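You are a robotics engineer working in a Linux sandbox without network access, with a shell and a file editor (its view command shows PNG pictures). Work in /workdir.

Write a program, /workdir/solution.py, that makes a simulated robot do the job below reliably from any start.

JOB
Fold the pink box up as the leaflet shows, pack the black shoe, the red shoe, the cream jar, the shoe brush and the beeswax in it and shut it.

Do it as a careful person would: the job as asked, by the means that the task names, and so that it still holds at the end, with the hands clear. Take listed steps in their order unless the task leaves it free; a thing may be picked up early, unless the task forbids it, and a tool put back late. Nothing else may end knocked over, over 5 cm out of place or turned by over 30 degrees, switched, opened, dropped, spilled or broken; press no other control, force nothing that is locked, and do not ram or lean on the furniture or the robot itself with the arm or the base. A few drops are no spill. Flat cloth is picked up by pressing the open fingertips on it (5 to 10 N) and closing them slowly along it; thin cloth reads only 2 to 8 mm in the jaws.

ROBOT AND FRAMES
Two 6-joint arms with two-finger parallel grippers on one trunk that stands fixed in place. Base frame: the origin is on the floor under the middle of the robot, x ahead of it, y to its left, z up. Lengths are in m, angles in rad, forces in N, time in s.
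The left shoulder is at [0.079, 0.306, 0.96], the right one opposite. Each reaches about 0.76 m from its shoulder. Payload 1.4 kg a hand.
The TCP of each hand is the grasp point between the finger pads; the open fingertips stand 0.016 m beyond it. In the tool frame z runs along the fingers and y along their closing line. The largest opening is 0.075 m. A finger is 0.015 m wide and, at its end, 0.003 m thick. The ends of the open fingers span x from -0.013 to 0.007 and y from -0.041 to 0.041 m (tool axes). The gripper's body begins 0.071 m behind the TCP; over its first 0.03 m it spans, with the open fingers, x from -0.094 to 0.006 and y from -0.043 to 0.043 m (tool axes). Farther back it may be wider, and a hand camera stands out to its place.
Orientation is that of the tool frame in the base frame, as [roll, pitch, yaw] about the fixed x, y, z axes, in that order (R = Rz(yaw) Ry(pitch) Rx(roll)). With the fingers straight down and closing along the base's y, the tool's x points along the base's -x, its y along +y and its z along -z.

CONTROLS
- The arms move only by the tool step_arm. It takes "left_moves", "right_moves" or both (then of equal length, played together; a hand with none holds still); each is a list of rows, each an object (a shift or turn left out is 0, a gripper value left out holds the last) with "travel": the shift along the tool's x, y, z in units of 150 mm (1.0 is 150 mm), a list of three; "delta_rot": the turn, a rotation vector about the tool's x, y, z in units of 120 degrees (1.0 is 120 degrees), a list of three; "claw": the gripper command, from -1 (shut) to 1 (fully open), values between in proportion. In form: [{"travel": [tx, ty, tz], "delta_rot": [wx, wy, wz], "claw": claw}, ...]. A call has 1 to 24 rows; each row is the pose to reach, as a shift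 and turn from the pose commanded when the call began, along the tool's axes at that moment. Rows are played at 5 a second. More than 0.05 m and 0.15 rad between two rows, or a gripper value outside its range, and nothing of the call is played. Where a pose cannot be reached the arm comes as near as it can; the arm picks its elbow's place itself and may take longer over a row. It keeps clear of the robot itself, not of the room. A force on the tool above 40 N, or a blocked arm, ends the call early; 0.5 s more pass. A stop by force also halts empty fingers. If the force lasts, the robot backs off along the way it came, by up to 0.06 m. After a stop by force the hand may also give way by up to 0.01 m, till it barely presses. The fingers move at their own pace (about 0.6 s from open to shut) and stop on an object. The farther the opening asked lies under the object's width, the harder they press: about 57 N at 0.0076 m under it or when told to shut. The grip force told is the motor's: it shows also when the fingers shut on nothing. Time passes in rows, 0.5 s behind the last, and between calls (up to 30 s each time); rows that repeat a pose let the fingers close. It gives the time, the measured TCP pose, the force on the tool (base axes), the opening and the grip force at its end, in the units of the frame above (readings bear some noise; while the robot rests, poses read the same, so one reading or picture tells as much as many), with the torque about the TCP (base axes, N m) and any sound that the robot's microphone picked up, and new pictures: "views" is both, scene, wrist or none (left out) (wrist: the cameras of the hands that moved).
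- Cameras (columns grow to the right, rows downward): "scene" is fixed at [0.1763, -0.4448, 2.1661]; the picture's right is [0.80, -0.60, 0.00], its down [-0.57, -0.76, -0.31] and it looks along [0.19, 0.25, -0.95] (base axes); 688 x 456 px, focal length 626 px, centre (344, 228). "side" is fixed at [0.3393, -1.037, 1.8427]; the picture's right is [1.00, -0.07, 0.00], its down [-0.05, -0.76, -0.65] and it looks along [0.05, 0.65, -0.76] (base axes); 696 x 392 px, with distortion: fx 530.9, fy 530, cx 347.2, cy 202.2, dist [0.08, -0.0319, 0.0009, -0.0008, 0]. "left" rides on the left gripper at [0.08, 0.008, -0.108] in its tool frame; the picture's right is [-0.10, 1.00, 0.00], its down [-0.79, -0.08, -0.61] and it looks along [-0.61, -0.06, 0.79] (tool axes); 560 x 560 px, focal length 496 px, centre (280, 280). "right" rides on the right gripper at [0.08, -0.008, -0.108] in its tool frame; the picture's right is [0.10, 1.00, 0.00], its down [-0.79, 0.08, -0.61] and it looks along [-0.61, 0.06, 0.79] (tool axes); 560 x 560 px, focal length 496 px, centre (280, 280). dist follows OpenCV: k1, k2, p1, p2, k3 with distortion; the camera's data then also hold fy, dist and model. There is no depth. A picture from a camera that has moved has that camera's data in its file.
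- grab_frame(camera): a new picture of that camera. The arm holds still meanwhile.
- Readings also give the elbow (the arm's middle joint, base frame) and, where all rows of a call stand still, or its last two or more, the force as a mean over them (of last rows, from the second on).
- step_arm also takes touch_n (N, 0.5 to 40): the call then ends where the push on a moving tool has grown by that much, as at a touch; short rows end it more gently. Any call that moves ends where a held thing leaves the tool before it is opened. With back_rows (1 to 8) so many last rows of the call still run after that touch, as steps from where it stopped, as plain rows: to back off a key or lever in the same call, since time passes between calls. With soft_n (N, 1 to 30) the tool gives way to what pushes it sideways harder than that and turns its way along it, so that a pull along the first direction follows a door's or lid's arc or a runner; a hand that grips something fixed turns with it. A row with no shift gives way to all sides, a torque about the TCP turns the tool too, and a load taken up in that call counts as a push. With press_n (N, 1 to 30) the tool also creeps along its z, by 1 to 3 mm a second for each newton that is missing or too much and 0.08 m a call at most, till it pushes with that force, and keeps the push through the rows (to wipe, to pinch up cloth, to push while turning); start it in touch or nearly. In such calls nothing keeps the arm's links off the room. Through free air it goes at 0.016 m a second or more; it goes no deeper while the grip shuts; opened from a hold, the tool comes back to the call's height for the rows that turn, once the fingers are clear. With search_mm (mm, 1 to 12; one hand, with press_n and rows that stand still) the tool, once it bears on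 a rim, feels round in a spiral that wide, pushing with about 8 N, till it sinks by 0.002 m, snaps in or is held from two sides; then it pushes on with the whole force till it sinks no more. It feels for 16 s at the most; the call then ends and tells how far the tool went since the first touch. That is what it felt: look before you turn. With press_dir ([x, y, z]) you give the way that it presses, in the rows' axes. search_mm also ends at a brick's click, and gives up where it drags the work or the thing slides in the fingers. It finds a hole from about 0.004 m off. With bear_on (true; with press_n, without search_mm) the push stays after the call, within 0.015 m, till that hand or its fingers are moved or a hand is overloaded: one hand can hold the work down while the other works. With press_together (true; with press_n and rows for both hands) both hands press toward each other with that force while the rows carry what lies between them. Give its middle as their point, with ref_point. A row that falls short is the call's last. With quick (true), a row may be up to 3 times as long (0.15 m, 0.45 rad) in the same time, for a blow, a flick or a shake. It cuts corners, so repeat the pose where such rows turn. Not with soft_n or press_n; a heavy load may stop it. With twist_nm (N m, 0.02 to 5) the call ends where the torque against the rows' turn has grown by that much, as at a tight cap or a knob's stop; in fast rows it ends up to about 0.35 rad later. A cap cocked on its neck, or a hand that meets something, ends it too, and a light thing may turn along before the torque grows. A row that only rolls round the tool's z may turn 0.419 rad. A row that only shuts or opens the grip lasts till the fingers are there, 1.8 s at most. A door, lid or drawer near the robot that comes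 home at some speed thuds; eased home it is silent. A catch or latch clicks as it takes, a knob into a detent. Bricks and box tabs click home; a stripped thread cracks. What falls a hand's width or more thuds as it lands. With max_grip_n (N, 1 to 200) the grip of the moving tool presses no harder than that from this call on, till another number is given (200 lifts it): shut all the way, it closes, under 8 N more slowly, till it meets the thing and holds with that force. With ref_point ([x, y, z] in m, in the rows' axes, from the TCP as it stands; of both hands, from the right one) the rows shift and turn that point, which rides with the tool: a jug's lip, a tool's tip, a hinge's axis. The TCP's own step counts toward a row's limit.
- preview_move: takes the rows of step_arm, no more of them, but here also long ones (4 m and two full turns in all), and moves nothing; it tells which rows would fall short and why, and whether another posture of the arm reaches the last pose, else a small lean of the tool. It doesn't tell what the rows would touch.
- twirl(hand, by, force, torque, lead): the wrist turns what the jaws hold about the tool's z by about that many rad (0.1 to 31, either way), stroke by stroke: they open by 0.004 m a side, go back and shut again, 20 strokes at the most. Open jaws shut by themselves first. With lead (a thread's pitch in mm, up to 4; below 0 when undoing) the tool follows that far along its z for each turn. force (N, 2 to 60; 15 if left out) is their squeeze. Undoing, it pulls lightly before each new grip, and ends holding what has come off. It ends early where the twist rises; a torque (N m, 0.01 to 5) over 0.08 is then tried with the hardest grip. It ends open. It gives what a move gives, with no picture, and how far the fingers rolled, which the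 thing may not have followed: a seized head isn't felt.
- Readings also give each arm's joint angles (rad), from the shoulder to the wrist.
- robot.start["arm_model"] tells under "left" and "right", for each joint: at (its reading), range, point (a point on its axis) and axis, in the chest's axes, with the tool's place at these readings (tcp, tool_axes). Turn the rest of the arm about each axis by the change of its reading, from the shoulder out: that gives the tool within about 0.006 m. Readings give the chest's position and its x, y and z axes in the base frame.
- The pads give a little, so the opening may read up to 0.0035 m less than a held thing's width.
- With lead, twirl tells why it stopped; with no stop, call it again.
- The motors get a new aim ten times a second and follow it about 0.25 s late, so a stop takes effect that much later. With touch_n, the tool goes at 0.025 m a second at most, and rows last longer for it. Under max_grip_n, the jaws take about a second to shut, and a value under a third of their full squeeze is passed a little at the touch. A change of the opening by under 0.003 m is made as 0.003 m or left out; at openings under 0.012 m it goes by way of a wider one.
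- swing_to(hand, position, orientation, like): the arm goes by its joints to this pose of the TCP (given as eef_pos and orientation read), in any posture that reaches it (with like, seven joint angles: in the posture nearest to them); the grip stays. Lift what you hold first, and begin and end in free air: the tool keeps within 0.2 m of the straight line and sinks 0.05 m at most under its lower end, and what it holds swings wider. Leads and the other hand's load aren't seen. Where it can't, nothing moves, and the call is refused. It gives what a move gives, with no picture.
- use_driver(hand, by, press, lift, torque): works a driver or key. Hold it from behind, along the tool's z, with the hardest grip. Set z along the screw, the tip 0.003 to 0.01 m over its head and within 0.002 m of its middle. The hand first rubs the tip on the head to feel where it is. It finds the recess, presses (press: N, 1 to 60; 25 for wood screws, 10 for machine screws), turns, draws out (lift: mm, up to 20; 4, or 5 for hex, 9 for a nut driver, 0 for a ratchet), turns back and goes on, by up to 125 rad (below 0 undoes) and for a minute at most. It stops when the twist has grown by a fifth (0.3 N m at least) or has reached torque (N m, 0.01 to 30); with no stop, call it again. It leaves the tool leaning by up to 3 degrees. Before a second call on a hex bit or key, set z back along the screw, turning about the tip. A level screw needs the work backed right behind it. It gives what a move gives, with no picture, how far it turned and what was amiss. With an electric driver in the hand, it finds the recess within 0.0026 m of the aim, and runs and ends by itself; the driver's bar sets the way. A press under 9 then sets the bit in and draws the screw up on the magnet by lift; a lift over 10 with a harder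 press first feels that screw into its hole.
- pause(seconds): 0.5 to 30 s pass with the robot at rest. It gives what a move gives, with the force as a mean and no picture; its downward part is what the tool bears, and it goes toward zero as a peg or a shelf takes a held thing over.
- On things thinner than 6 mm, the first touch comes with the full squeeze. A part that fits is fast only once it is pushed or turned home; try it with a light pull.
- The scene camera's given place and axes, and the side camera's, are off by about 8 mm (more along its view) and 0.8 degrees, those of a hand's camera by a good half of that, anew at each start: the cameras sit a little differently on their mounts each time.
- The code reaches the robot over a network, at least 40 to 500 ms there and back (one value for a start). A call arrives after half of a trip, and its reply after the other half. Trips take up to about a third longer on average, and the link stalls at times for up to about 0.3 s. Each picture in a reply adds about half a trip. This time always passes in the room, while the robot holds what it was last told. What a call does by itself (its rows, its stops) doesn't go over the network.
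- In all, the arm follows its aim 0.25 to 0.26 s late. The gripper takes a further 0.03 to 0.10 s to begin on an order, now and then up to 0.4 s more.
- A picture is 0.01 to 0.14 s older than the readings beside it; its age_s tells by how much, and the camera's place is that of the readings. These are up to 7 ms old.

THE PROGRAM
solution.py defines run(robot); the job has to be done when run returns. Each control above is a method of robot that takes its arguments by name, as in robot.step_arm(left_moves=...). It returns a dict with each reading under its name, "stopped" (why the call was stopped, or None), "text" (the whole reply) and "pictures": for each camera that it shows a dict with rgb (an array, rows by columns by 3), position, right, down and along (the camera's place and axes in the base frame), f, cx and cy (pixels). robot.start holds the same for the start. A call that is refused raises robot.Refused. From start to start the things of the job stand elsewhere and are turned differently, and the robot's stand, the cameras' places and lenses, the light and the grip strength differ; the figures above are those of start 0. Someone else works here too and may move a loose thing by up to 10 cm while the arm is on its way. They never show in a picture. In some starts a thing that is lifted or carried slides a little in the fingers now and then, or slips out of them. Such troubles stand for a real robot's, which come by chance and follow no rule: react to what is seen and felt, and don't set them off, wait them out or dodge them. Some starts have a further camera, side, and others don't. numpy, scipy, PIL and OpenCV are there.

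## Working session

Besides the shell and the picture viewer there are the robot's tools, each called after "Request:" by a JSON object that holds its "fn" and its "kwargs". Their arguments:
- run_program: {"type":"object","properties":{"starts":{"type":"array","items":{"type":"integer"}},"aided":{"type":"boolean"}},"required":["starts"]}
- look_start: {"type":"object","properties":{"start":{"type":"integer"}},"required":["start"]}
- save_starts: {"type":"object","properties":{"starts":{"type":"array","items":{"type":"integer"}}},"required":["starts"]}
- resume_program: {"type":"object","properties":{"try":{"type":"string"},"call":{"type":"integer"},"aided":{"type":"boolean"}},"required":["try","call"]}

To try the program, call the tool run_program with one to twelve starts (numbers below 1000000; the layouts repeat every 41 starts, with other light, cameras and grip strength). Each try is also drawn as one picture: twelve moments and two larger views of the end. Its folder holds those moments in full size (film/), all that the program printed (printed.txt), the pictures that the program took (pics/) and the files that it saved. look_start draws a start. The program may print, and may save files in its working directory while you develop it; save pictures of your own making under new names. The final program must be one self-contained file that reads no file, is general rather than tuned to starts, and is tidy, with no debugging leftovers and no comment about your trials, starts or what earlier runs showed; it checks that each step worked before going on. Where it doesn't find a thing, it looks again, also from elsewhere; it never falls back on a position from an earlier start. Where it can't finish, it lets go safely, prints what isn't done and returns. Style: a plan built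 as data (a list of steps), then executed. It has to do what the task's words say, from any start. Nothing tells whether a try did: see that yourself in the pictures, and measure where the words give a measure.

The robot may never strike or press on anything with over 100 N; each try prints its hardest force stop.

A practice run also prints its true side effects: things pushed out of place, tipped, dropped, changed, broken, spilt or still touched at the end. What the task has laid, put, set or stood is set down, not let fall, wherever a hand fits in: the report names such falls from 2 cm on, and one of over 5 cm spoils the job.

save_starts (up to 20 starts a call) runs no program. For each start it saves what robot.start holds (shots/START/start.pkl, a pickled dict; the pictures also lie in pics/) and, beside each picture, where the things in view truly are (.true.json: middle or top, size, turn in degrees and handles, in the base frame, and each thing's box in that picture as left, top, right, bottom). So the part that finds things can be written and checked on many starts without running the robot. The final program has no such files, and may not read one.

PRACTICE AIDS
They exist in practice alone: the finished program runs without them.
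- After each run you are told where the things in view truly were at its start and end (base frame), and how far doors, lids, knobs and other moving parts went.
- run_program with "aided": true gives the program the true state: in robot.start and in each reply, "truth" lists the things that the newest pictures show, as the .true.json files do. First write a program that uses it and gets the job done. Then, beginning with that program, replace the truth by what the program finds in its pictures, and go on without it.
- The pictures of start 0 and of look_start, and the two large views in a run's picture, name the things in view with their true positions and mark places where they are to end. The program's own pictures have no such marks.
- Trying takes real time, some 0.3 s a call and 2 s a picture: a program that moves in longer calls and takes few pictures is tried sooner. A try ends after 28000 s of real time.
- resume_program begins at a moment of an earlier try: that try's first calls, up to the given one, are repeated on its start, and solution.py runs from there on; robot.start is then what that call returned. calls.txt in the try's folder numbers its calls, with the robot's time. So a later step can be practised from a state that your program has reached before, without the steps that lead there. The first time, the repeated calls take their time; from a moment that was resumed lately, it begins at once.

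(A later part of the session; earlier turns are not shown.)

View /workdir/runs/089_start18/film.png

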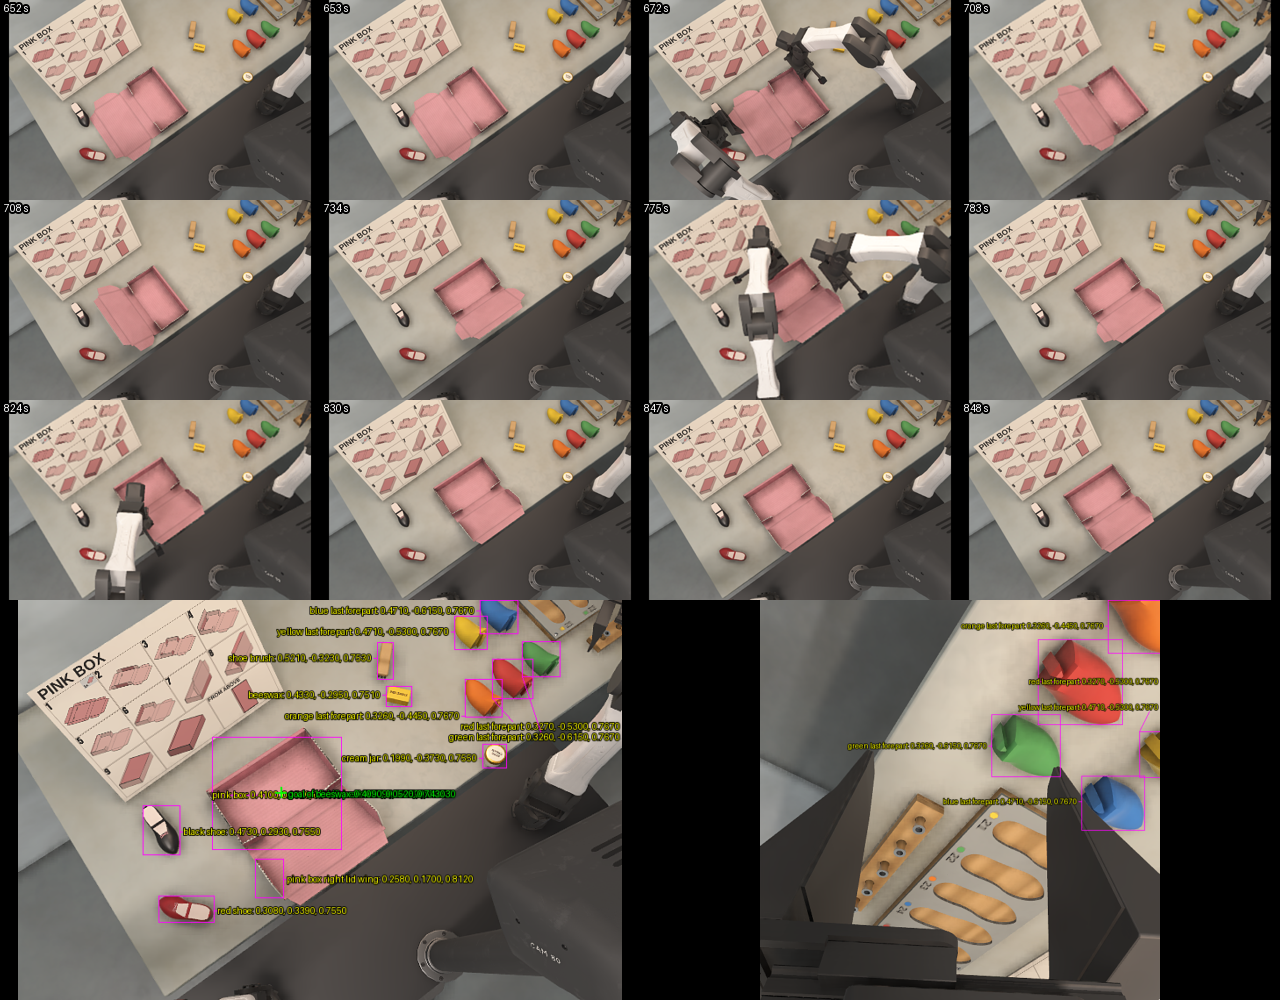

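```bash
cd /workdir
cat > src/i_shut.py <<'E'
# ---------------------------------------------------------------- shutting the lid

class Tuck(Finger):
    """The open jaws straddle the lid's edge. The rear finger sweeps the lid over, the front one presses its flap in."""

    WALL, LID, LEAN, GAP, TORQUE = 41.1, 128.1, -5.0, 74.0, 240.0

    def behind(self, angle, rest=90.0):
        """The rear pad is behind the lid's edge, while the lid and the back wall rise as one."""
        radius = self.WALL + self.LID
        need = self.TORQUE / radius * np.clip((angle - rest) / 25, 0, 1)
        return self.at(radius * cos(angle) + 3, radius * sin(angle) - 22, 0.0, self.GAP, (-need / sin(angle), 0))

    def on_lid(self, slope, reach, push=0.0, lean=LEAN):
        """The rear fingertip lies on the sloping lid, so far from its crease, and the front pad pushes the flap."""
        need = (self.TORQUE + push * max(reach * sin(slope) - 5, 0)) / reach
        x, z = 1.5 - reach * cos(slope) + CARD / 2 * sin(slope), self.WALL + reach * sin(slope) + CARD / 2 * cos(slope)
        return self.at(x, z, lean, self.GAP, (push - need * sin(slope - 15), -need * cos(slope - 15)))

    def flap_flat(self, slope, push):
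        return self.on_lid(slope, self.LID - (self.GAP - 4) / cos(slope), push)

    def outline(self):
        start = self.behind(self.rest - 8)
        return [Pose(shift(z=75) @ start.tool, self.GAP), start, self.behind(70, self.rest), self.on_lid(75, 104),
                self.on_lid(30, 80), self.flap_flat(20, 9), self.flap_flat(10, 9)]


class Backing(Way):
    """Both open fingertips stand against the back wall."""

    def __init__(self, frame, along, tilt, cant, roll):
        self.frame, self.turn = frame @ shift(3, along, 26), ry(tilt) @ rx(cant) @ rz(roll) @ DOWN
        self.spot, self.cost = np.array([FINGER_END * cos(roll), 0, TIP]), abs(cant) / 10

    def at(self, height, share=0.0):
        return Pose(self.frame @ shift(min(height, 25), 0, max(height - 10, 0)) @ self.turn @ shift(*-self.spot), OPEN,
                    self.frame[:3, :3] @ (-9 * share, 0, 0), self.spot)

    def outline(self):
        return [self.at(65), self.at(32), self.at(0), self.at(0, 1)]
E
cat > /tmp/m1.py <<'E'
import sys; sys.path.insert(0,'/workdir')
from maps import *
L={**F,'back wall':40,'lid':2,'left wing':84,'right wing':84,'lid flap':65}
fr=crease_frame(L,'back wall')
def tucks(sl,alongs):
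    out=[]
    for sense in (1,-1):
        for pitch in (-25,-12,0,12):
            for along in alongs:
                t=Tuck(fr,sense,pitch,along); t.rest=42
                t.outline=(lambda t=t,o=Tuck.outline(t)[sl]: o)
                out.append(t)
    return Ways(out, surface(L,family('back wall')+FRONT))
C={**L,'back wall':88,'lid':68}
for along in (0,40):
    B=Ways([Backing(fr,along,t,c,r) for t in (15,30,45,60) for c in (-15,0,15) for r in (0,180)], surface(C,['back wall','left back ear','right back ear']))
    print(len(B.ways))
    fmap('tuck %d'%along, [(tucks(slice(4,None),[along]),B)], (60,75,90,105),xs=(380,410,440,470))
    P=Ways(front_pinches(-100,-70,70,100), surface({**L,'back wall':88,'lid':17},FRONT))
    fmap('sweep', [(tucks(slice(0,4),[along]),P)], (60,75,90,105),xs=(380,410,440,470))
E
python3 /tmp/m1.py
```

```text
14
tuck 0 0.004 s
          yaw 60     |     yaw 75     |     yaw 90     |    yaw 105    
470    . -1 -1  3  2 |  6  1  .  0  1 |  4  4 -1  4  4 |  1  0 -1  1  6
440    6  5  2  2  4 | 15 14  7  2  4 |  9  6  4  6  9 |  4  2  7 14 15
410    8  8  8  3  4 | 10 11 13  3  . |  5  0  .  0  5 |  .  3 13 11 10
380    .  . -1  .  . |  .  .  .  .  . |  .  .  .  .  . |  .  .  .  .  .
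sweep 0.003 s
          yaw 60     |     yaw 75     |     yaw 90     |    yaw 105    
470   10  .  .  .  . | 14 12  2  .  . | -0  9  7  9 -0 |  .  .  2 12 14
440   16 10 -0  .  . | 16 14 13  .  . | 14 14 13 14 14 |  .  . 13 14 16
410   16 16 13  .  . | 16 14 10 13  . |  3  5  4  5  3 |  . 13 10 14 16
380   12 12 12 12  . |  .  .  .  .  . |  .  .  .  .  . |  .  .  .  .  .
14
tuck 40 0.004 s
          yaw 60     |     yaw 75     |     yaw 90     |    yaw 105    
470    .  .  2  4  4 |  8  .  0  2  4 |  4  3  3  4  6 | -0  .  .  3  8
440    8  9  4  3  4 | 15 13  0  4  4 |  6  5  6  7  7 |  3 -0 14 14  8
410   -1 -1 -1  .  . |  6  6  6  .  . |  2  .  .  4  4 |  . 13 13 15  6
380    .  .  .  .  . |  .  .  .  .  . |  .  .  .  .  . |  .  .  .  .  .
sweep 0.004 s
          yaw 60     |     yaw 75     |     yaw 90     |    yaw 105    
470    4  .  .  .  . |  3  5  .  .  . |  .  5 16 11 -0 |  .  .  5 12 13
440    5  3  0  .  . | 12 17  7  .  . |  4 17 17 18 16 |  .  3 18 19 19
410    6  5  3  .  . |  3  7  8  7  0 |  5  6  6  5  4 |  . 17 17 19 19
380    .  .  .  .  . |  .  .  .  .  . |  .  .  .  .  . |  .  .  .  .  .
```

```bash
cd /workdir && cat > y10.py <<'E'
def shut_ways(L, along=0):
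    fr = crease_frame(L, 'back wall'); rest = L['back wall'] + L['lid']
    def tucks(sl, only=None):
        out = []
        for sense in (1, -1):
            for pitch in (-25, -12, 0, 12):
                if only and (sense, pitch) != only: continue
                t = Tuck(fr, sense, pitch, along); t.rest = rest
                t.outline = (lambda t=t, o=Tuck.outline(t)[sl]: o)
                out.append(t)
        return Ways(out, surface(L, family('back wall') + FRONT))
    C = {**L, 'back wall': 88, 'lid': 68}
    B = Ways([Backing(fr, along, t, c, r) for t in (15, 30, 45, 60) for c in (-15, 0, 15) for r in (0, 180)], surface(C, ['back wall', 'left back ear', 'right back ear']))
    P = Ways(front_pinches(-100, -70, 70, 100), surface({**L, 'back wall': 88, 'lid': 17}, FRONT))
    return tucks, B, P
def shut(cell):
    w = cell.world; tucks, B, P = shut_ways(w.angles()); before = w.box()
    score, tuck, back = arrange(cell, w.box(), tucks(slice(4, None)), B); note('tuck', score, tuck, back)
    score, t2, pinch = arrange(cell, w.box(), tucks(slice(0, 4), (tuck.sense, tuck.pitch)), P); note('sweep', score, t2, pinch); print(pinch.wall[:3, 3])
    assert t2.arm is tuck.arm
    del tuck.outline
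    take_places(cell, tuck, pinch); back.frame = w.box() @ inverse(before) @ back.frame
    arm = tuck.arm; cell.look('scene')
    top, start = tuck.outline()[:2]
    arm.move(top, top, top.toward(start, 0.5)); arm.settle(1.5); arm.move(start, step=12); show('start', tuck)
    for a, b in ((tuck.rest - 4, 70), (72, 99)):
        arm.move(*[tuck.behind(angle, tuck.rest) for angle in np.arange(a, b, 4)], step=12); show(b, tuck)
    arm.move(tuck.on_lid(75, 104), tuck.on_lid(66, 100), tuck.on_lid(58, 94), step=10); show('s58', tuck); print(truebox())
    let_go(pinch); park(cell, pinch.arm.hand); show('free', tuck); cell.look('scene'); print(truebox())
    arm.move(*[tuck.on_lid(s, 80 + (s - 30) / 2) for s in (52, 46, 40, 35, 30)], step=8); show('s30', tuck); print(truebox())
    travel(back.arm, back.at(60)); back.arm.move(back.at(45), back.at(28)); back.arm.settle(1.5); back.arm.move(back.at(8), back.at(0), step=8); show('back', back); print(truebox())
    def both(t, share):
        cell.play({arm: arm.rows([t], 4, 3), back.arm: back.arm.rows([back.at(0, share)], 4, 3)}); show('t', tuck); print('     A', back.miss(), back.arm.push(), truebox())
    both(tuck.on_lid(24, 76, 1), 0.1); both(tuck.on_lid(21, 68, 6), 6 / 9); both(tuck.on_lid(20, 60, 8), 8 / 9); both(tuck.flap_flat(20, 9), 1)
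    cell.look('scene')
    for s in (17, 14, 11, 8): both(tuck.flap_flat(s, 9 if s > 10 else 5), 1 if s > 10 else 0.55)
    both(tuck.on_lid(8, 64, 0), 0)
    cell.look('scene')
    arm.move(tuck.on_lid(6, 72, 0, -15), tuck.on_lid(3, 85, 0, -22), step=6); show('down', tuck)
    arm.move(Pose(shift(z=40) @ arm.goal.tool), step=10); show('up', tuck)
    let_go(back); park(cell); scene(cell); checkpoint(cell, 'shut')
def run(robot):
    global hinges
    cell = begin(robot); DEV.strict = True; w = cell.world
    hinges = lambda: ' '.join('%s%.0f' % (v, DEV.truth[k]['now']) for k, v in SHORT.items() if k in DEV.seen and v in ('BW', 'LID', 'FLAP', 'WL', 'WR'))
    w.set_angle('back wall', 33, 1); w.set_angle('lid', 0, 1)
    go(cell, (435, 60, 75)); scene(cell)
    do(cell, 'lid flap', flap_ways, turn_flap)
    checkpoint(cell, 'flap')
    shut(cell)
E
sed -i 's/{name: 105, "back wall"/{name: 118, "back wall"/' src/g_fold.py
./mk.sh y8.py,y10.py runs/089_start18/ck_wings.pkl && python3 dryrun.py | grep -v '^     A'
```

```text
call 396
== carry 5 of 5 score 0 left {'gap': 28.0, 'cost': 0.0} NoneTraceback (most recent call last):
  File "/workdir/dryrun.py", line 23, in <module>
    t = time.time(); run(R()); print('dry ok', DEV.calls, 'calls %.0f s' % (time.time()-t))
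                     ~~~^^^^^
  File "solution.py", line 1528, in run
    do(cell, 'lid flap', flap_ways, turn_flap)
    ~~^^^^^^^^^^^^^^^^^^^^^^^^^^^^^^^^^^^^^^^^
  File "solution.py", line 1473, in do
    score, way, hold = arrange(cell, w.box(), *ways(w.angles(), name), cell.fixtures); note(name, score, way, hold)
                                                                                       ~~~~^^^^^^^^^^^^^^^^^^^^^^^^
  File "solution.py", line 1459, in note
    print('==', name, 'score %.0f' % score, way.arm.hand, {k: v for k, v in way.__dict__.items() if isinstance(v, (int, float))}, hold and (apply(inverse(DEV.cell.world.box()) @ hold.frame, (0,0,0))[:2], hold.turn[:3,2].round(2).tolist()))
                                            ^^^^^^^
AttributeError: 'NoneType' object has no attribute 'arm'
```

```bash
cd /workdir && cat > /tmp/m1.py <<'E'
import sys; sys.path.insert(0,'/workdir')
from maps import *
import re
for bw,ld in ((33,0),(45,0),(45,10)):
  L={**F,'back wall':bw,'lid':ld,'left wing':84,'right wing':84}
  for peak,sink in ((105,35),(118,35),(118,20),(130,15)):
    places = [(pitch, (15 + 6 * abs(sin(pitch)), 85 * np.sign(pitch) * (abs(pitch) > 35))) for pitch in range(-75, 76, 15)]
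    J=grip_ways(L,'lid flap',{'lid flap':peak,'back wall':min(bw,sink)},places,['lid flap'],front_pinches(-75,-40,0,40,75),FRONT)
    fmap('flap bw%d lid%d peak%d sink%d n=%d'%(bw,ld,peak,sink,len(J[0].ways)),[J],(-30,0,60,75,90),xs=(380,420,460))
E
python3 /tmp/m1.py | grep -v yaw
```

```text
flap bw33 lid0 peak105 sink35 n=66 0.006 s
460   16 18 18 20 20 | 17 19 20 21 16 |  .  .  .  .  . |  6  5  2  3  3 | 10 11  9 11 10
420   16 20 20 22 22 | 19 20 22 22 16 |  .  .  .  .  . |  .  2  3  5  5 |  .  .  .  .  .
380   20 20 22 22 22 | 20 22 22 22 16 |  .  .  .  0  3 |  .  .  .  .  . |  .  .  .  .  .
flap bw33 lid0 peak118 sink35 n=30 0.005 s
460    8 12 18 20 20 | 17 19 12 14  8 |  .  .  .  .  . |  6  5  .  .  . |  6  6  2  6  6
420   16 20 20 22 22 | 17 19 20 14  . |  .  .  .  .  . |  .  .  .  .  . |  .  .  .  .  .
380   20 20 22 22 22 | 15 20 22 12  . |  .  .  .  .  . |  .  .  .  .  . |  .  .  .  .  .
flap bw33 lid0 peak118 sink20 n=30 0.006 s
460   11 12 18 20 20 | 19 20 22 22 22 |  .  .  .  .  . |  8  5  3  6  6 | 10 10  9 10 10
420   16 20 20 22 22 | 19 21 22 22 22 |  7  5 -1  .  . |  .  .  5  5  5 |  .  .  .  .  .
380   20 20 22 22 22 | 20 22 22 22 22 |  .  .  .  .  . |  .  .  .  .  . |  .  .  .  .  .
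flap bw33 lid0 peak130 sink15 n=24 0.005 s
460   11 12 18 20 20 | 19 20 22 21 16 |  .  .  .  .  . |  8  5  .  .  . | 10 10  9 10 10
420   16 20 20 22 22 | 19 20 22 22 20 |  2  .  .  .  . |  .  .  .  .  . |  .  .  .  .  .
380   20 20 22 22 22 | 20 22 22 22 20 |  .  .  .  .  . |  .  .  .  .  . |  .  .  .  .  .
flap bw45 lid0 peak105 sink35 n=66 0.009 s
460   18 20 20 20 21 | 19 19 18 20 18 | 13  .  .  .  . | 17 10  2  3  5 | 18 19 15 19 16
420   20 20 22 22 22 | 19 19 20 22  7 |  .  .  .  .  . | 19 20 19 11  9 | 20 20 19 20 20
380   20 22 22 22 22 | 19 20 22 22  8 |  1  9  9  1  3 |  3  5  6 15 15 | -1  .  .  . -1
flap bw45 lid0 peak118 sink35 n=30 0.007 s
460   13 20 20 20 21 | 17 16 10 10 10 | 10  .  .  .  . | 10  8  .  .  . | 10 10  .  8  8
420   17 20 22 22 22 | 18 18 20  5  . |  .  .  .  .  . | 19 20 19  9  . |  8  8  8  8  8
380   20 22 22 22 22 | 11 20 19  3  . |  .  8  9  1  . |  2  2  2  2  0 | -1  .  .  . -1
flap bw45 lid0 peak118 sink20 n=30 0.008 s
460   13 20 20 20 21 | 19 20 22 22 22 |  3  .  .  .  . | 10  8  4  8  8 | 22 22 19 22 22
420   20 20 22 22 22 | 19 21 22 22 22 | 11  6  1  .  . | 19 20 20 19 15 | 20 20 19 20 20
380   20 22 22 22 22 | 20 22 22 22 22 | 13 14 11  6  . |  1  3  6  6  6 |  .  .  .  .  .
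flap bw45 lid0 peak130 sink15 n=24 0.007 s
460   13 20 20 20 21 | 19 20 22 21 16 |  .  .  .  .  . | 15  8  .  .  . | 22 22 19 22 22
420   20 20 22 22 22 | 19 20 22 22 20 |  5  .  .  .  . | 19 20 19 11  . | 20 20 17 20 20
380   20 22 22 22 22 | 20 22 22 22 20 | 12 10  4 -1  . |  .  .  .  .  . |  .  .  .  .  .
flap bw45 lid10 peak105 sink35 n=66 0.010 s
460   18 19 22 22 22 | 17 18 18 18 10 | 13  .  .  .  . | 17 10  .  .  3 | 18  9  7  9 16
420   18 22 22 22 22 | 11 11 16 10  . | 10  9  .  .  . | 20 22 19 11  3 | 18 18 10 16 16
380   22 22 22 22 22 |  7 18 14  8  . |  7 14 19  1  . | 22 22 22 19 15 | 21 20 16 20 21
flap bw45 lid10 peak118 sink35 n=30 0.009 s
460    2 19 22 22 22 |  8  8 10  4  . |  9  .  .  .  . | 10  7  .  .  . |  .  .  .  .  .
420   15 22 22 22 22 |  8  1  1  .  . |  5  5  .  .  . | 10 10 10  8  . | 10  .  .  .  8
380   22 22 22 22 13 |  5  .  .  .  . |  . 12 19  1  . | 19 10 10 14  8 | 10 10  .  8  8
flap bw45 lid10 peak118 sink20 n=30 0.009 s
460   13 20 22 22 22 | 19 19 20 21 10 | 10  .  .  .  . | 10  8  .  .  . | 10 10 10  8  8
420   18 22 22 22 22 | 19 20 22 22 -0 |  .  .  .  .  . | 20 22 20 11  . | 22 21 19 21 22
380   22 22 22 22 22 | 19 22 22 22  2 |  3 15 15  1  . | 11 11 12 11 10 |  6  6  6  6  6
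flap bw45 lid10 peak130 sink15 n=24 0.008 s
460   13 20 22 22 22 | 16 19 15 17  . |  .  .  .  .  . |  8  8  .  .  . |  .  .  .  .  .
420   18 22 22 22 22 | 19 19 20 17 -0 |  .  .  .  .  . | 20 22 20 11  . | 18 17 11 17 18
380   22 22 22 22 22 | 18 20 22 14  2 |  9 15 15  1  . |  7  7  7  7  5 |  1  1  1  1  1
```

```bash
cd /workdir && sed -i 's/{name: 118, "back wall": min(angles\["back wall"\], 35)}/{name: 118, "back wall": min(angles["back wall"], 20)}/' src/g_fold.py && python3 - <<'E'
s=open('y10.py').read()
s=s.replace("go(cell, (435, 60, 75)); scene(cell)","go(cell, (468, 60, 90)); scene(cell)")
s=s.replace("    checkpoint(cell, 'flap')\n","    go(cell, (443, 75, 75)); w.set_angle('back wall', 30, 3); scene(cell); checkpoint(cell, 'flap')\n")
open('y10.py','w').write(s)
E
./mk.sh y8.py,y10.py runs/089_start18/ck_wings.pkl && python3 dryrun.py | grep -v '^     A'
```

```text
call 396
== carry 5 of 5 score 0 left {'gap': 28.0, 'cost': 0.0} None
== lid flap score 12 right {'pitch': 30, 'sense': 1, 'ahead': 25, 'cost': 1.6666666666666667} (array([0., 0.]), [0.0, 0.0, -1.0])
== carry 5 of 5 score 0 left {'gap': 28.0, 'cost': 0.0} None
== tuck score 11 left {'sense': -1, 'along': 0, 'pitch': 12, 'cost': 1.5, 'rest': np.float64(30.0)} (array([-0. , 70.4]), [-0.5, 0.0, -0.87])
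== sweep score 9 left {'sense': -1, 'along': 0, 'pitch': 12, 'cost': 1.5, 'rest': np.float64(30.0)} (array([0., 0.]), [0.5, 0.0, -0.87])
[-70.  -67.4  25. ]
414 0 z741 yaw90 t0
414 0 z741 yaw90 t0
414 0 z741 yaw90 t0
414 0 z741 yaw90 t0Traceback (most recent call last):
  File "/workdir/dryrun.py", line 23, in <module>
    t = time.time(); run(R()); print('dry ok', DEV.calls, 'calls %.0f s' % (time.time()-t))
                     ~~~^^^^^
  File "solution.py", line 1530, in run
    shut(cell)
    ~~~~^^^^^^
  File "solution.py", line 1519, in shut
    arm.move(tuck.on_lid(6, 72, 0, -15), tuck.on_lid(3, 85, 0, -22), step=6); show('down', tuck)
    ~~~~~~~~^^^^^^^^^^^^^^^^^^^^^^^^^^^^^^^^^^^^^^^^^^^^^^^^^^^^^^^^^^^^^^^^
  File "solution.py", line 443, in move
    return self.cell.play({self: self.rows(poses, step, turn)}, **options)
                                 ~~~~~~~~~^^^^^^^^^^^^^^^^^^^
  File "solution.py", line 421, in rows
    raise Stuck(f"the {self.hand} arm cannot reach its place")
Stuck: the left arm cannot reach its place
```

```bash
cd /workdir && python3 - <<'E'
s=open('y10.py').read()
s=s.replace("""    arm.move(tuck.on_lid(6, 72, 0, -15), tuck.on_lid(3, 85, 0, -22), step=6); show('down', tuck)
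""","")
s=s.replace("""    let_go(back); park(cell); scene(cell); checkpoint(cell, 'shut')""","""    let_go(back); park(cell); cell.look('scene'); print(hinges(), truebox()); checkpoint(cell, 'tucked')
    H = holds([(0, -45)], (90,), (0, 0, -12))
    for h in H: h.frame = shift(z=41) @ h.frame
    score, press, _ = arrange(cell, w.box(), Ways(H, NOTHING)); arm = press.arm
    travel(arm, press.at(70)); arm.move(press.at(35)); arm.settle(1.5)
    for z, f in ((20, 0.1), (12, 0.2), (6, 0.3), (0, 0.5), (0, 1)): arm.move(press.at(z, f), step=5); show(z, press)
    let_go(press); park(cell); cell.look('scene'); print(hinges(), truebox()); cell.call('pause', seconds=20); cell.look('scene'); print(hinges(), truebox())""")
open('y10.py','w').write(s)
E
./mk.sh y8.py,y10.py runs/089_start18/ck_wings.pkl && python3 dryrun.py | tail -1
```

```text
call 396
dry ok 468 calls 1 s
```

Request:
{"fn": "resume_program", "kwargs": {"try": "089_start18", "call": 396, "aided": true}}

```text
start 18: the program ran to its end; ended at 1041 s after 103 calls; force stops 0; side effects: none; picture: runs/090_start18/film.png
truly, at the start (base frame, m): pink box middle [0.369, -0.078, 0.741], turned -2.0 degrees; black shoe middle [0.467, 0.286, 0.755], turned 96.0 degrees; pink box inside top [0.369, -0.077, 0.743], turned -2.0 degrees; red shoe middle [0.308, 0.339, 0.755], turned -48.0 degrees; cream jar middle [0.199, -0.373, 0.755], turned 26.0 degrees; shoe brush middle [0.521, -0.323, 0.753], turned -135.0 degrees; beeswax middle [0.433, -0.295, 0.751], turned -139.0 degrees; pink box inner wall middle [0.363, -0.215, 0.741], turned to 0.0 degrees (shut 90.0, open 0.0); pink box wall top middle [0.364, -0.192, 0.741], turned to -0.0 degrees (shut 90.0, open 0.0); pink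 box front wall middle [0.365, -0.168, 0.741], turned to -0.0 degrees (shut 90.0, open 0.0); pink box left front ear middle [0.223, -0.164, 0.741], turned to 0.0 degrees (shut 90.0, open 0.0); pink box left side middle [0.227, -0.072, 0.741], turned to 0.0 degrees (shut 90.0, open 0.0); pink box right front ear middle [0.507, -0.175, 0.741], turned to 0.0 degrees (shut 90.0, open 0.0); orange last forepart middle [0.326, -0.445, 0.767], turned -90.0 degrees; pink box right side middle [0.511, -0.084, 0.741], turned to 0.0 degrees (shut 90.0, open 0.0); pink box back wall middle [0.372, 0.011, 0.741], turned to -0.0 degrees (shut 90.0, open 0.0)
truly, at the end (base frame, m): pink box middle [0.472, 0.022, 0.741], turned 109.0 degrees; black shoe middle [0.473, 0.293, 0.755], turned 91.0 degrees; pink box inside top [0.471, 0.021, 0.743], turned 109.0 degrees; red shoe middle [0.308, 0.339, 0.755], turned -48.0 degrees; cream jar middle [0.199, -0.373, 0.755], turned 26.0 degrees; shoe brush middle [0.521, -0.323, 0.753], turned -135.0 degrees; beeswax middle [0.433, -0.295, 0.751], turned -139.0 degrees; red last forepart middle [0.327, -0.53, 0.767], turned -90.0 degrees; green last forepart middle [0.326, -0.615, 0.767], turned -90.0 degrees; orange last forepart middle [0.326, -0.445, 0.767], turned -90.0 degrees; yellow last forepart middle [0.471, -0.53, 0.767], turned -90.0 degrees; blue last forepart middle [0.471, -0.615, 0.767], turned -90.0 degrees
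truly, parts that move: pink box inner wall turns from 90 (shut) to 0 (open) degrees: 0 at the start, 0 to 102.7 on the way, 101.3 at the end; pink box wall top turns from 90 (shut) to 0 (open) degrees: -0 at the start, -0 to 80.1 on the way, 77.5 at the end; pink box front wall turns from 90 (shut) to 0 (open) degrees: -0 at the start, -0 to 90.6 on the way, 89.4 at the end; pink box left front ear turns from 90 (shut) to 0 (open) degrees: 0 at the start, 0 to 0 on the way, 0 at the end; pink box left side turns from 90 (shut) to 0 (open) degrees: 0 at the start, 0 to 88.6 on the way, 88.4 at the end; pink box right front ear turns from 90 (shut) to 0 (open) degrees: 0 at the start, 0 to 89.6 on the way, 89.6 at the end; pink box right side turns from 90 (shut) to 0 (open) degrees: 0 at the start, 0 to 88.6 on the way, 88.3 at the end; pink box back wall turns from 90 (shut) to 0 (open) degrees: -0 at the start, -0.4 to 90.6 on the way, 38.2 at the end
 left {'sense': -1, 'along': 0, 'pitch': 12, 'cost': 1.5, 'rest': np.float64(30.7196151657902)} (array([0., 0.]), [0.5, 0.0, -0.87])
[-70.  -67.4  25. ]
  start tip [121.8  45.4] P [-0.   0.2 -0.3] g75 BW26 LID-1 WL83 WR84 FLAP67
  70 tip [ 63.9 134.1] P [-0.7 -0.2 -0. ] g75 BW64 LID4 WL83 WR84 FLAP67
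  99 tip [-15.2 147.8] P [-1.   0.1 -0.1] g75 BW90 LID7 WL83 WR84 FLAP67
  s58 tip [-48.1 126.4] P [-1.8  0.9 -3.6] g75 BW91 LID26 WL83 WR84 FLAP67
443 76 z741 yaw74 t0
  free tip [-57.5 122. ] P [-0.4  0.6 -2.2] g75 BW81 LID16 WL75 WR84 FLAP56
494 63 z742 yaw81 t0
  s30 tip [-67.4 113.3] P [ -0.5   4.9 -11.9] g75 BW80 LID23 WL75 WR84 FLAP56
496 63 z741 yaw82 t0
  back miss [ 1.2 -1.6  3.2] P [ 0.2  0.1 -0.5] g74 BW38 LID67 WL75 FLAP88
536 102 z749 yaw77 t6
  t tip [-59.1  73.4] P [-0.3  3.2 -4.4] g72 BW38 LID72 WL75 FLAP88
     A [ 5.  -2.3  2.1] [-1.  -0.7  0.7] 535 102 z754 yaw77 t11
  t tip [-16.8  64.6] P [ 0.6  2.4 -4.2] g72 BW38 LID77 WL75 FLAP109
     A [ 25.1 -12.6  13.6] [-0.7 -0.4  0.3] 527 101 z775 yaw77 t29
  t tip [-5.6 60.9] P [ 2.2  2.5 -5. ] g72 BW38 LID77 WL75 FLAP114
     A [ 28.9 -15.9  16.2] [ 0.7 -0.4  0.2] 525 101 z779 yaw77 t33
  t tip [-1.9 57.9] P [ 3.8  2.4 -5.3] g72 BW38 LID77 WL75 FLAP116
     A [ 25.4 -15.8  13.7] [ 2.6 -0.7  0.2] 523 102 z782 yaw77 t36
  t tip [-1.7 57.9] P [ 3.8  2.6 -5.5] g72 BW38 LID77 WL75 FLAP116
     A [ 25.3 -15.9  13.6] [ 2.7 -0.6  0.1] 523 102 z782 yaw77 t36
  t tip [-1.7 57.4] P [ 3.9  2.7 -5.5] g72 BW38 LID77 WL75 FLAP117
     A [ 25.1 -16.3  13.5] [ 2.6 -0.7  0.2] 523 102 z782 yaw77 t36
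  t tip [-1.  57.8] P [ 3.9  3.  -6. ] g72 BW38 LID77 WL75 FLAP118
     A [ 25.1 -16.3  13.6] [ 2.8 -0.6  0.1] 523 102 z782 yaw77 t36
  t tip [ 1.3 55.3] P [-0.9  1.8 -5.4] g72 BW38 LID77 WL75 FLAP121
     A [ 18.7 -11.3  10.3] [-0.1 -0.2 -0. ] 522 101 z784 yaw77 t38
  t tip [-45.8  54. ] P [-1.4  1.8 -4.7] g72 BW38 LID77 WL75 FLAP111
     A [-0.6 -3.1 -0. ] [ 0.1 -0.   0.1] 557 92 z784 yaw79 t38
  up tip [-60.4  90.9] P [-0.4  0.1 -0.2] g72 BW48 LID55 WL75 FLAP79
 489 37 z741 yaw118 t0
CHECKPOINT tucked call 485 t998
  20 miss [-4.7  1.5 -1.3] P [ 0.6 -0.2 -1.3] g75 BW46 LID44 WR83 FLAP72
  12 miss [-7.1  1.9 -9.1] P [ 0.3  0.  -0. ] g75 BW44 LID44 WR83 FLAP71
  6 miss [ -8.1   2.3 -12.8] P [0.  0.1 0. ] g75 BW44 LID44 WR83 FLAP71
  0 miss [-14.4   5.3 -17.1] P [ 0.4 -0.  -1.5] g75 BW40 LID45 WR74 FLAP71
  0 miss [-29.2  13.3 -40.8] P [ 0.2  0.1 -0.2] g75 BW38 LID39 WR68
 472 22 z741 yaw109 t0
 472 22 z741 yaw109 t0
```

```bash
cd /workdir && head -16 runs/090_start18/printed.txt | cut -c1-220; cat mont.py; ls runs/090_start18/pics runs/090_start18/film
```

```text
== carry 5 of 5 score 0 left {'gap': 28.0, 'cost': 0.0} None
  clamped miss [-1.4 -1.   0.4] P [ 0.2  0.1 -0.1] g2 BW33 LID-0 WR84
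scene 0.78 [467.2  60.6  89.5] SL89 SR88 FL83 FR85 BL88 BR90 FW90 WT82 IW98 BW33 WL90 WR89 | 464 60 z741 yaw90 t0 WR84
== lid flap score 11 right {'pitch': 30, 'sense': 1, 'ahead': 25, 'cost': 1.6666666666666667} (array([-0.,  0.]), [0.0, 0.0, -1.0])
  clamped miss [1.9 1.2 5.1] P [ 0.7  1.2 -2.2] g2 LID1 FLAP21
  over miss [2.5 0.8 4.8] P [-1.2  0.3 -1.2] g2 LID0 WL83 WR84 FLAP116
  rel miss [-0.8 -1.  -1.8] P [-0.1 -0.5  0.8] g20 LID-1 WL83 FLAP67
scene 0.85 [474.5  63.6  87.7] SL90 SR88 FL83 FR85 BL88 BR90 FW90 WT82 IW98 BW30 WL90 WR89 FLAP68 | 473 64 z741 yaw88 t0 WR84
== carry 4 of 4 score 0 left {'gap': 28.0, 'cost': 0.0} None
  clamped miss [-0.3 -0.5 -1.2] P [0.  0.3 0.5] g2 BW31 LID-1 WR84
scene 0.85 [442.8  77.   74.9] SL90 SR88 FL82 FR85 BL87 BR90 FW90 WT82 IW98 BW31 WL90 WR89 FLAP69 | 439 76 z741 yaw75 t0 WR84
CHECKPOINT flap call 441 t916
== tuck score 11 left {'sense': -1, 'along': 0, 'pitch': 12, 'cost': 1.5, 'rest': np.float64(30.7196151657902)} (array([ 0. , 70.4]), [-0.5, 0.0, -0.87])
== sweep score 9 left {'sense': -1, 'along': 0, 'pitch': 12, 'cost': 1.5, 'rest': np.float64(30.7196151657902)} (array([0., 0.]), [0.5, 0.0, -0.87])
[-70.  -67.4  25. ]
  start tip [121.8  45.4] P [-0.   0.2 -0.3] g75 BW26 LID-1 WL83 WR84 FLAP67
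import sys,cv2,glob,numpy as np,os
os.path.exists("/workdir/v/a.png") and os.remove("/workdir/v/a.png")
# mont.py run cols size pattern...
run=sorted(glob.glob(f'/workdir/runs/*{sys.argv[1]}*'))[-1] if sys.argv[1]!='last' else sorted(glob.glob('/workdir/runs/*'))[-1]
cols=int(sys.argv[2]); w=int(sys.argv[3]); fs=[]
for p in sys.argv[4:]:
    sl=slice(None)
    if '@' in p: p,x=p.split('@'); sl=eval('np.s_['+x+']')
    g=sorted(glob.glob(run+'/'+p))[sl]; fs+=g if isinstance(g,list) else [g]
I=[]
for f in fs:
    i=cv2.imread(f)
    if f.endswith(('left.png','right.png')): i=i[::-1,::-1]
    i=cv2.resize(i,(w,int(i.shape[0]*w/i.shape[1])),interpolation=cv2.INTER_AREA if w<i.shape[1] else cv2.INTER_CUBIC).copy()
    cv2.putText(i,os.path.basename(f)[:-4],(3,14),0,0.5,(0,255,255),1); I.append(i)
rows=[]
for k in range(0,len(I),cols):
    r=I[k:k+cols]; h=max(i.shape[0] for i in r)
    r=np.hstack([np.pad(i,((0,h-i.shape[0]),(0,0),(0,0))) for i in r]); rows.append(np.pad(r,((0,0),(0,cols*w-r.shape[1]),(0,0))))
cv2.imwrite('/workdir/v/a.png',np.vstack(rows)); print(run,len(I))
runs/090_start18/film:
00_652s.png
01_724s.png
02_768s.png
03_830s.png
04_850s.png
05_897s.png
06_917s.png
07_934s.png
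08_976s.png
09_998s.png
10_1019s.png
11_1041s.png

runs/090_start18/pics:
459_scene.json
459_scene.png
461_left.json
461_left.png
470_scene.json
470_scene.png
471_scene.json
471_scene.png
474_right.json
474_right.png
492_scene.json
492_scene.png
494_left.json
494_left.png
504_scene.json
504_scene.png
505_scene.json
505_scene.png
508_left.json
508_left.png
516_scene.json
516_scene.png
525_scene.json
525_scene.png
537_scene.json
537_scene.png
543_scene.json
543_scene.png
549_scene.json
549_scene.png
561_scene.json
561_scene.png
563_scene.json
563_scene.png
```

View /workdir/runs/090_start18/film.png

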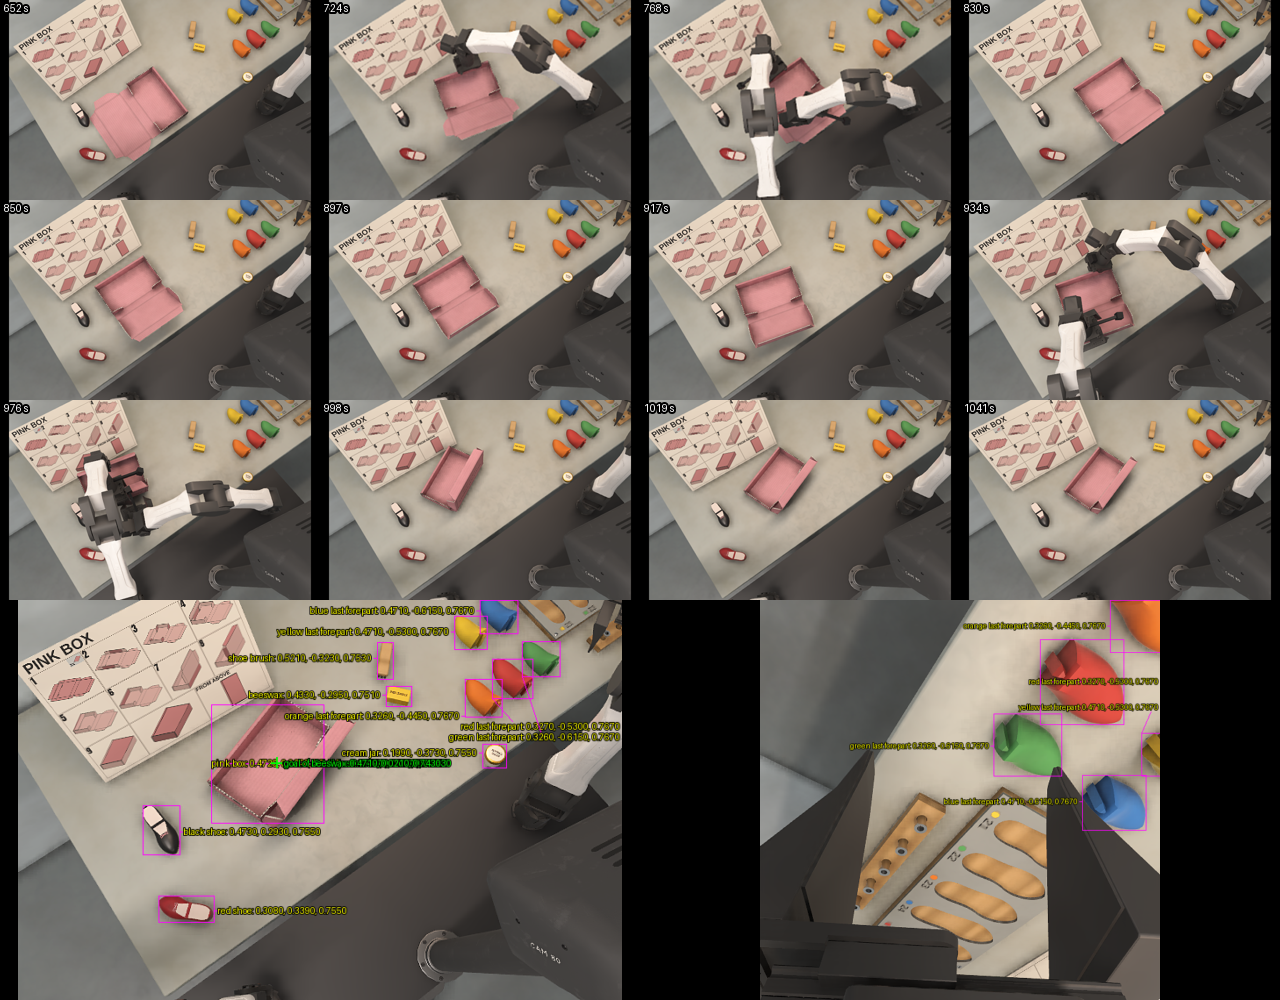

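```bash
cd /workdir && python3 - <<'E'
s=open('src/f_plan.py').read()
s=s.replace('''        self.turn = rz(roll) @ DOWN @ ry(lean) @ shift(z=-TIP)

    def at(self, height, share=0.0):
        return Pose(self.frame @ self.wall @ shift(z=height) @ self.turn, self.gap * (1 - share))''','''        self.turn = rz(roll) @ DOWN @ ry(lean) @ shift(z=-TIP)

    def at(self, height, share=0.0):
        return Pose(self.frame @ self.wall @ self.turn @ shift(z=-height), self.gap * (1 - share))''')
s=s.replace('''def pinches(walls, thickness):
    return [Pinch(wall, thickness, roll, lean) for wall in walls for roll in (0, 180) for lean in (-30, -15, 0, 15, 30)]


def front_pinches(*places):
    return pinches([shift(x, -67.4, 25) for x in places], 9.6)''','''def pinches(walls, thickness, leans=(-30, -15, 0, 15, 30)):
    return [Pinch(wall, thickness, roll, lean) for wall in walls for roll in (0, 180) for lean in leans]


def front_pinches(*places, **options):
    return pinches([shift(x, -67.4, 27) for x in places], 9.6, **options)''')
open('src/f_plan.py','w').write(s)
s=open('src/i_shut.py').read()
s=s.replace("self.on_lid(75, 104),\n                self.on_lid(30, 80),","self.on_lid(75, 104),\n                self.on_lid(55, 92), self.on_lid(36, 83),")
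open('src/i_shut.py','w').write(s)
E
cat > /tmp/m1.py <<'E'
import sys; sys.path.insert(0,'/workdir')
from maps import *
L={**F,'back wall':32,'lid':0,'left wing':84,'right wing':84,'lid flap':67}
fr=crease_frame(L,'back wall')
def tucks(sl,alongs):
    out=[]
    for sense in (1,-1):
        for pitch in (-25,-12,0,12):
            for along in alongs:
                t=Tuck(fr,sense,pitch,along); t.rest=32
                t.outline=(lambda t=t,o=Tuck.outline(t)[sl]: o)
                out.append(t)
    return Ways(out, surface(L,family('back wall')+FRONT))
C={**L,'back wall':88,'lid':68}
P=Ways(front_pinches(-95,-85,85,95,leans=(-60,-50,-40,40,50,60)), swept({**L,'back wall':90},'lid',15,28,41,54,without=FRONT))
for p,r in zip(P.ways,P.room): print(p.wall[0,3],p.turn[:3,2].round(2),p.turn[:3,0].round(2),r); p.cost=0
for along in (0,):
    B=Ways([Backing(fr,along,t,c,r) for t in (15,30,45,60) for c in (-15,0,15) for r in (0,180)], surface(C,['back wall','left back ear','right back ear']))
    fmap('tuck %d'%along, [(tucks(slice(5,None),[along]),B)], (60,75,90,105),xs=(380,410,440,470))
    fmap('sweep', [(tucks(slice(0,6),[along]),P)], (60,75,90,105),xs=(380,410,440,470))
E
python3 /tmp/m1.py
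```

```text
85.0 [-0.6  0.  -0.8] [-0.8  0.   0.6] 1.0460033416748047
95.0 [-0.6  0.  -0.8] [-0.8  0.   0.6] 1.9000000953674316
tuck 0 0.007 s
          yaw 60     |     yaw 75     |     yaw 90     |    yaw 105    
470    . -1 -1  3  2 |  6  2  . -0  1 |  4  4 -1  4  4 |  1 -0 -1  2  6
440    8  6  2  1  4 | 16 14  8  2  4 |  9  6  4  6  9 |  4  2  8 14 16
410    8  8  8  3  4 | 10 11 13  4  . |  5  0  .  0  5 |  .  4 13 11 10
380    .  . -1  .  . |  .  .  .  .  . |  .  .  .  .  . |  .  .  .  .  .
sweep 0.002 s
          yaw 60     |     yaw 75     |     yaw 90     |    yaw 105    
470    .  .  .  .  . |  .  .  .  .  . |  .  .  .  .  0 |  .  .  .  .  .
440    .  .  .  .  . |  .  .  .  .  . |  .  .  .  0  2 |  .  . -1  .  .
410    .  .  .  .  . |  .  .  0  2  2 |  .  .  .  .  . |  .  .  .  .  .
380    .  .  .  .  . |  .  .  .  .  . |  .  .  .  .  . |  .  .  .  .  .
```

```bash
cd /workdir && ls runs/087_start21/pics | head -60; python3 mont.py 087_start21 3 420 'pics/*t.png@-6:'; python3 -c "
import json
for t in json.load(open('shots/21/pics/000_scene.true.json')):
    if 'pink box ' not in t['name'] or 'inside' in t['name']: print(t)
" | cut -c1-330
```

```text
000_left.json
000_left.png
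000_right.json
000_right.png
000_scene.json
000_scene.png
000_side.json
000_side.png
003_scene.json
003_scene.png
005_left.json
005_left.png
008_left.json
008_left.png
010_left.json
010_left.png
012_left.json
012_left.png
015_left.json
015_left.png
017_left.json
017_left.png
019_left.json
019_left.png
023_right.json
023_right.png
025_right.json
025_right.png
028_right.json
028_right.png
030_right.json
030_right.png
033_right.json
033_right.png
035_right.json
035_right.png
037_right.json
037_right.png
040_scene.json
040_scene.png
042_left.json
042_left.png
046_right.json
046_right.png
048_right.json
048_right.png
050_right.json
050_right.png
/workdir/runs/087_start21 6Traceback (most recent call last):
  File "<string>", line 4, in <module>
    if 'pink box ' not in t['name'] or 'inside' in t['name']: print(t)
                          ~^^^^^^^^
TypeError: string indices must be integers, not 'str'
```

View /workdir/v/a.png

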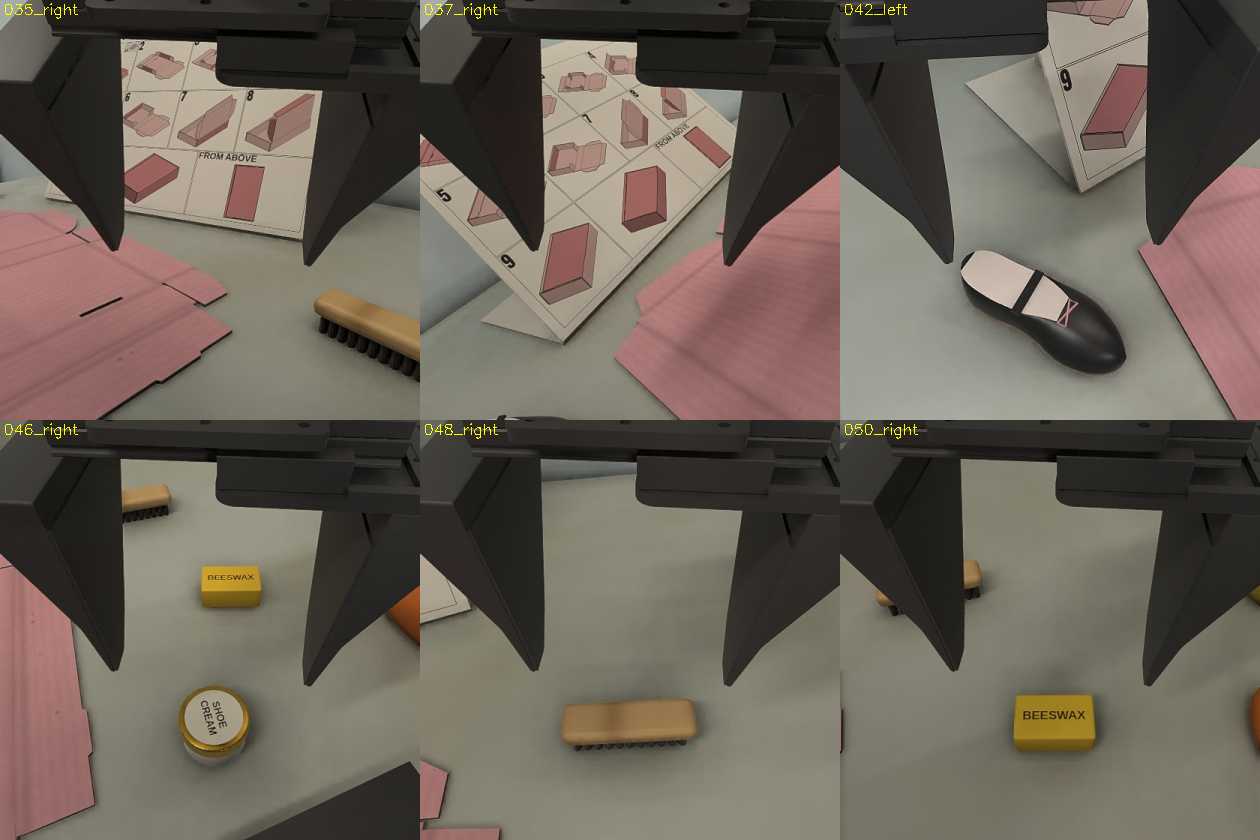

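```bash
cd /workdir && cat > /tmp/tr.py <<'E'
import json,collections,numpy as np
c=collections.Counter(); 
for s in range(41):
    j=json.load(open(f'/workdir/shots/{s}/pics/000_scene.true.json'))
    T=j if isinstance(j,list) else [v for v in j.values() if isinstance(v,list)][0]
    for t in T:
        if 'pink box ' not in t['name']: c[(t['name'],tuple(np.round(np.array(t.get('size',[0]))*1000).astype(int).tolist()))]+=1
    if s==21: print(list(j)[:5] if isinstance(j,dict) else ''); print([t for t in T if 'shoe' in t['name'] or 'inside' in t['name'] or 'goal' in t['name']])
for k,v in sorted(c.items()): print(k,v)
E
python3 /tmp/tr.py
```

```text
['time_s', 'things']
[{'name': 'black shoe', 'centre': [0.452, 0.184, 0.755], 'size': [0.045, 0.112, 0.03], 'yaw': 130.0, 'tilt': 0, 'foot_top_z': [0.74, 0.77]}, {'name': 'pink box inside', 'top': [0.353, -0.161, 0.743], 'size': [0.216, 0.101], 'yaw': -4.0}, {'name': 'red shoe', 'centre': [0.195, 0.19, 0.755], 'size': [0.045, 0.112, 0.03], 'yaw': 11.0, 'tilt': 0, 'foot_top_z': [0.74, 0.77], 'box': [144, 263, 200, 284]}, {'name': 'shoe brush', 'centre': [0.505, -0.409, 0.753], 'size': [0.026, 0.085, 0.026], 'yaw': 174.0, 'tilt': 0, 'foot_top_z': [0.74, 0.766], 'box': [446, 135, 487, 153]}]
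('beeswax', (50, 30, 22)) 41
('black shoe', (45, 112, 30)) 41
('blue last forepart', (56, 101, 55)) 1
('cream jar', (44, 44, 30)) 41
('green last forepart', (53, 93, 55)) 12
('orange last forepart', (55, 97, 55)) 30
('pink box', (243, 138, 3)) 41
('red last forepart', (58, 105, 55)) 21
('red shoe', (45, 112, 30)) 41
('shoe brush', (26, 85, 26)) 41
('yellow last forepart', (52, 89, 55)) 2
```

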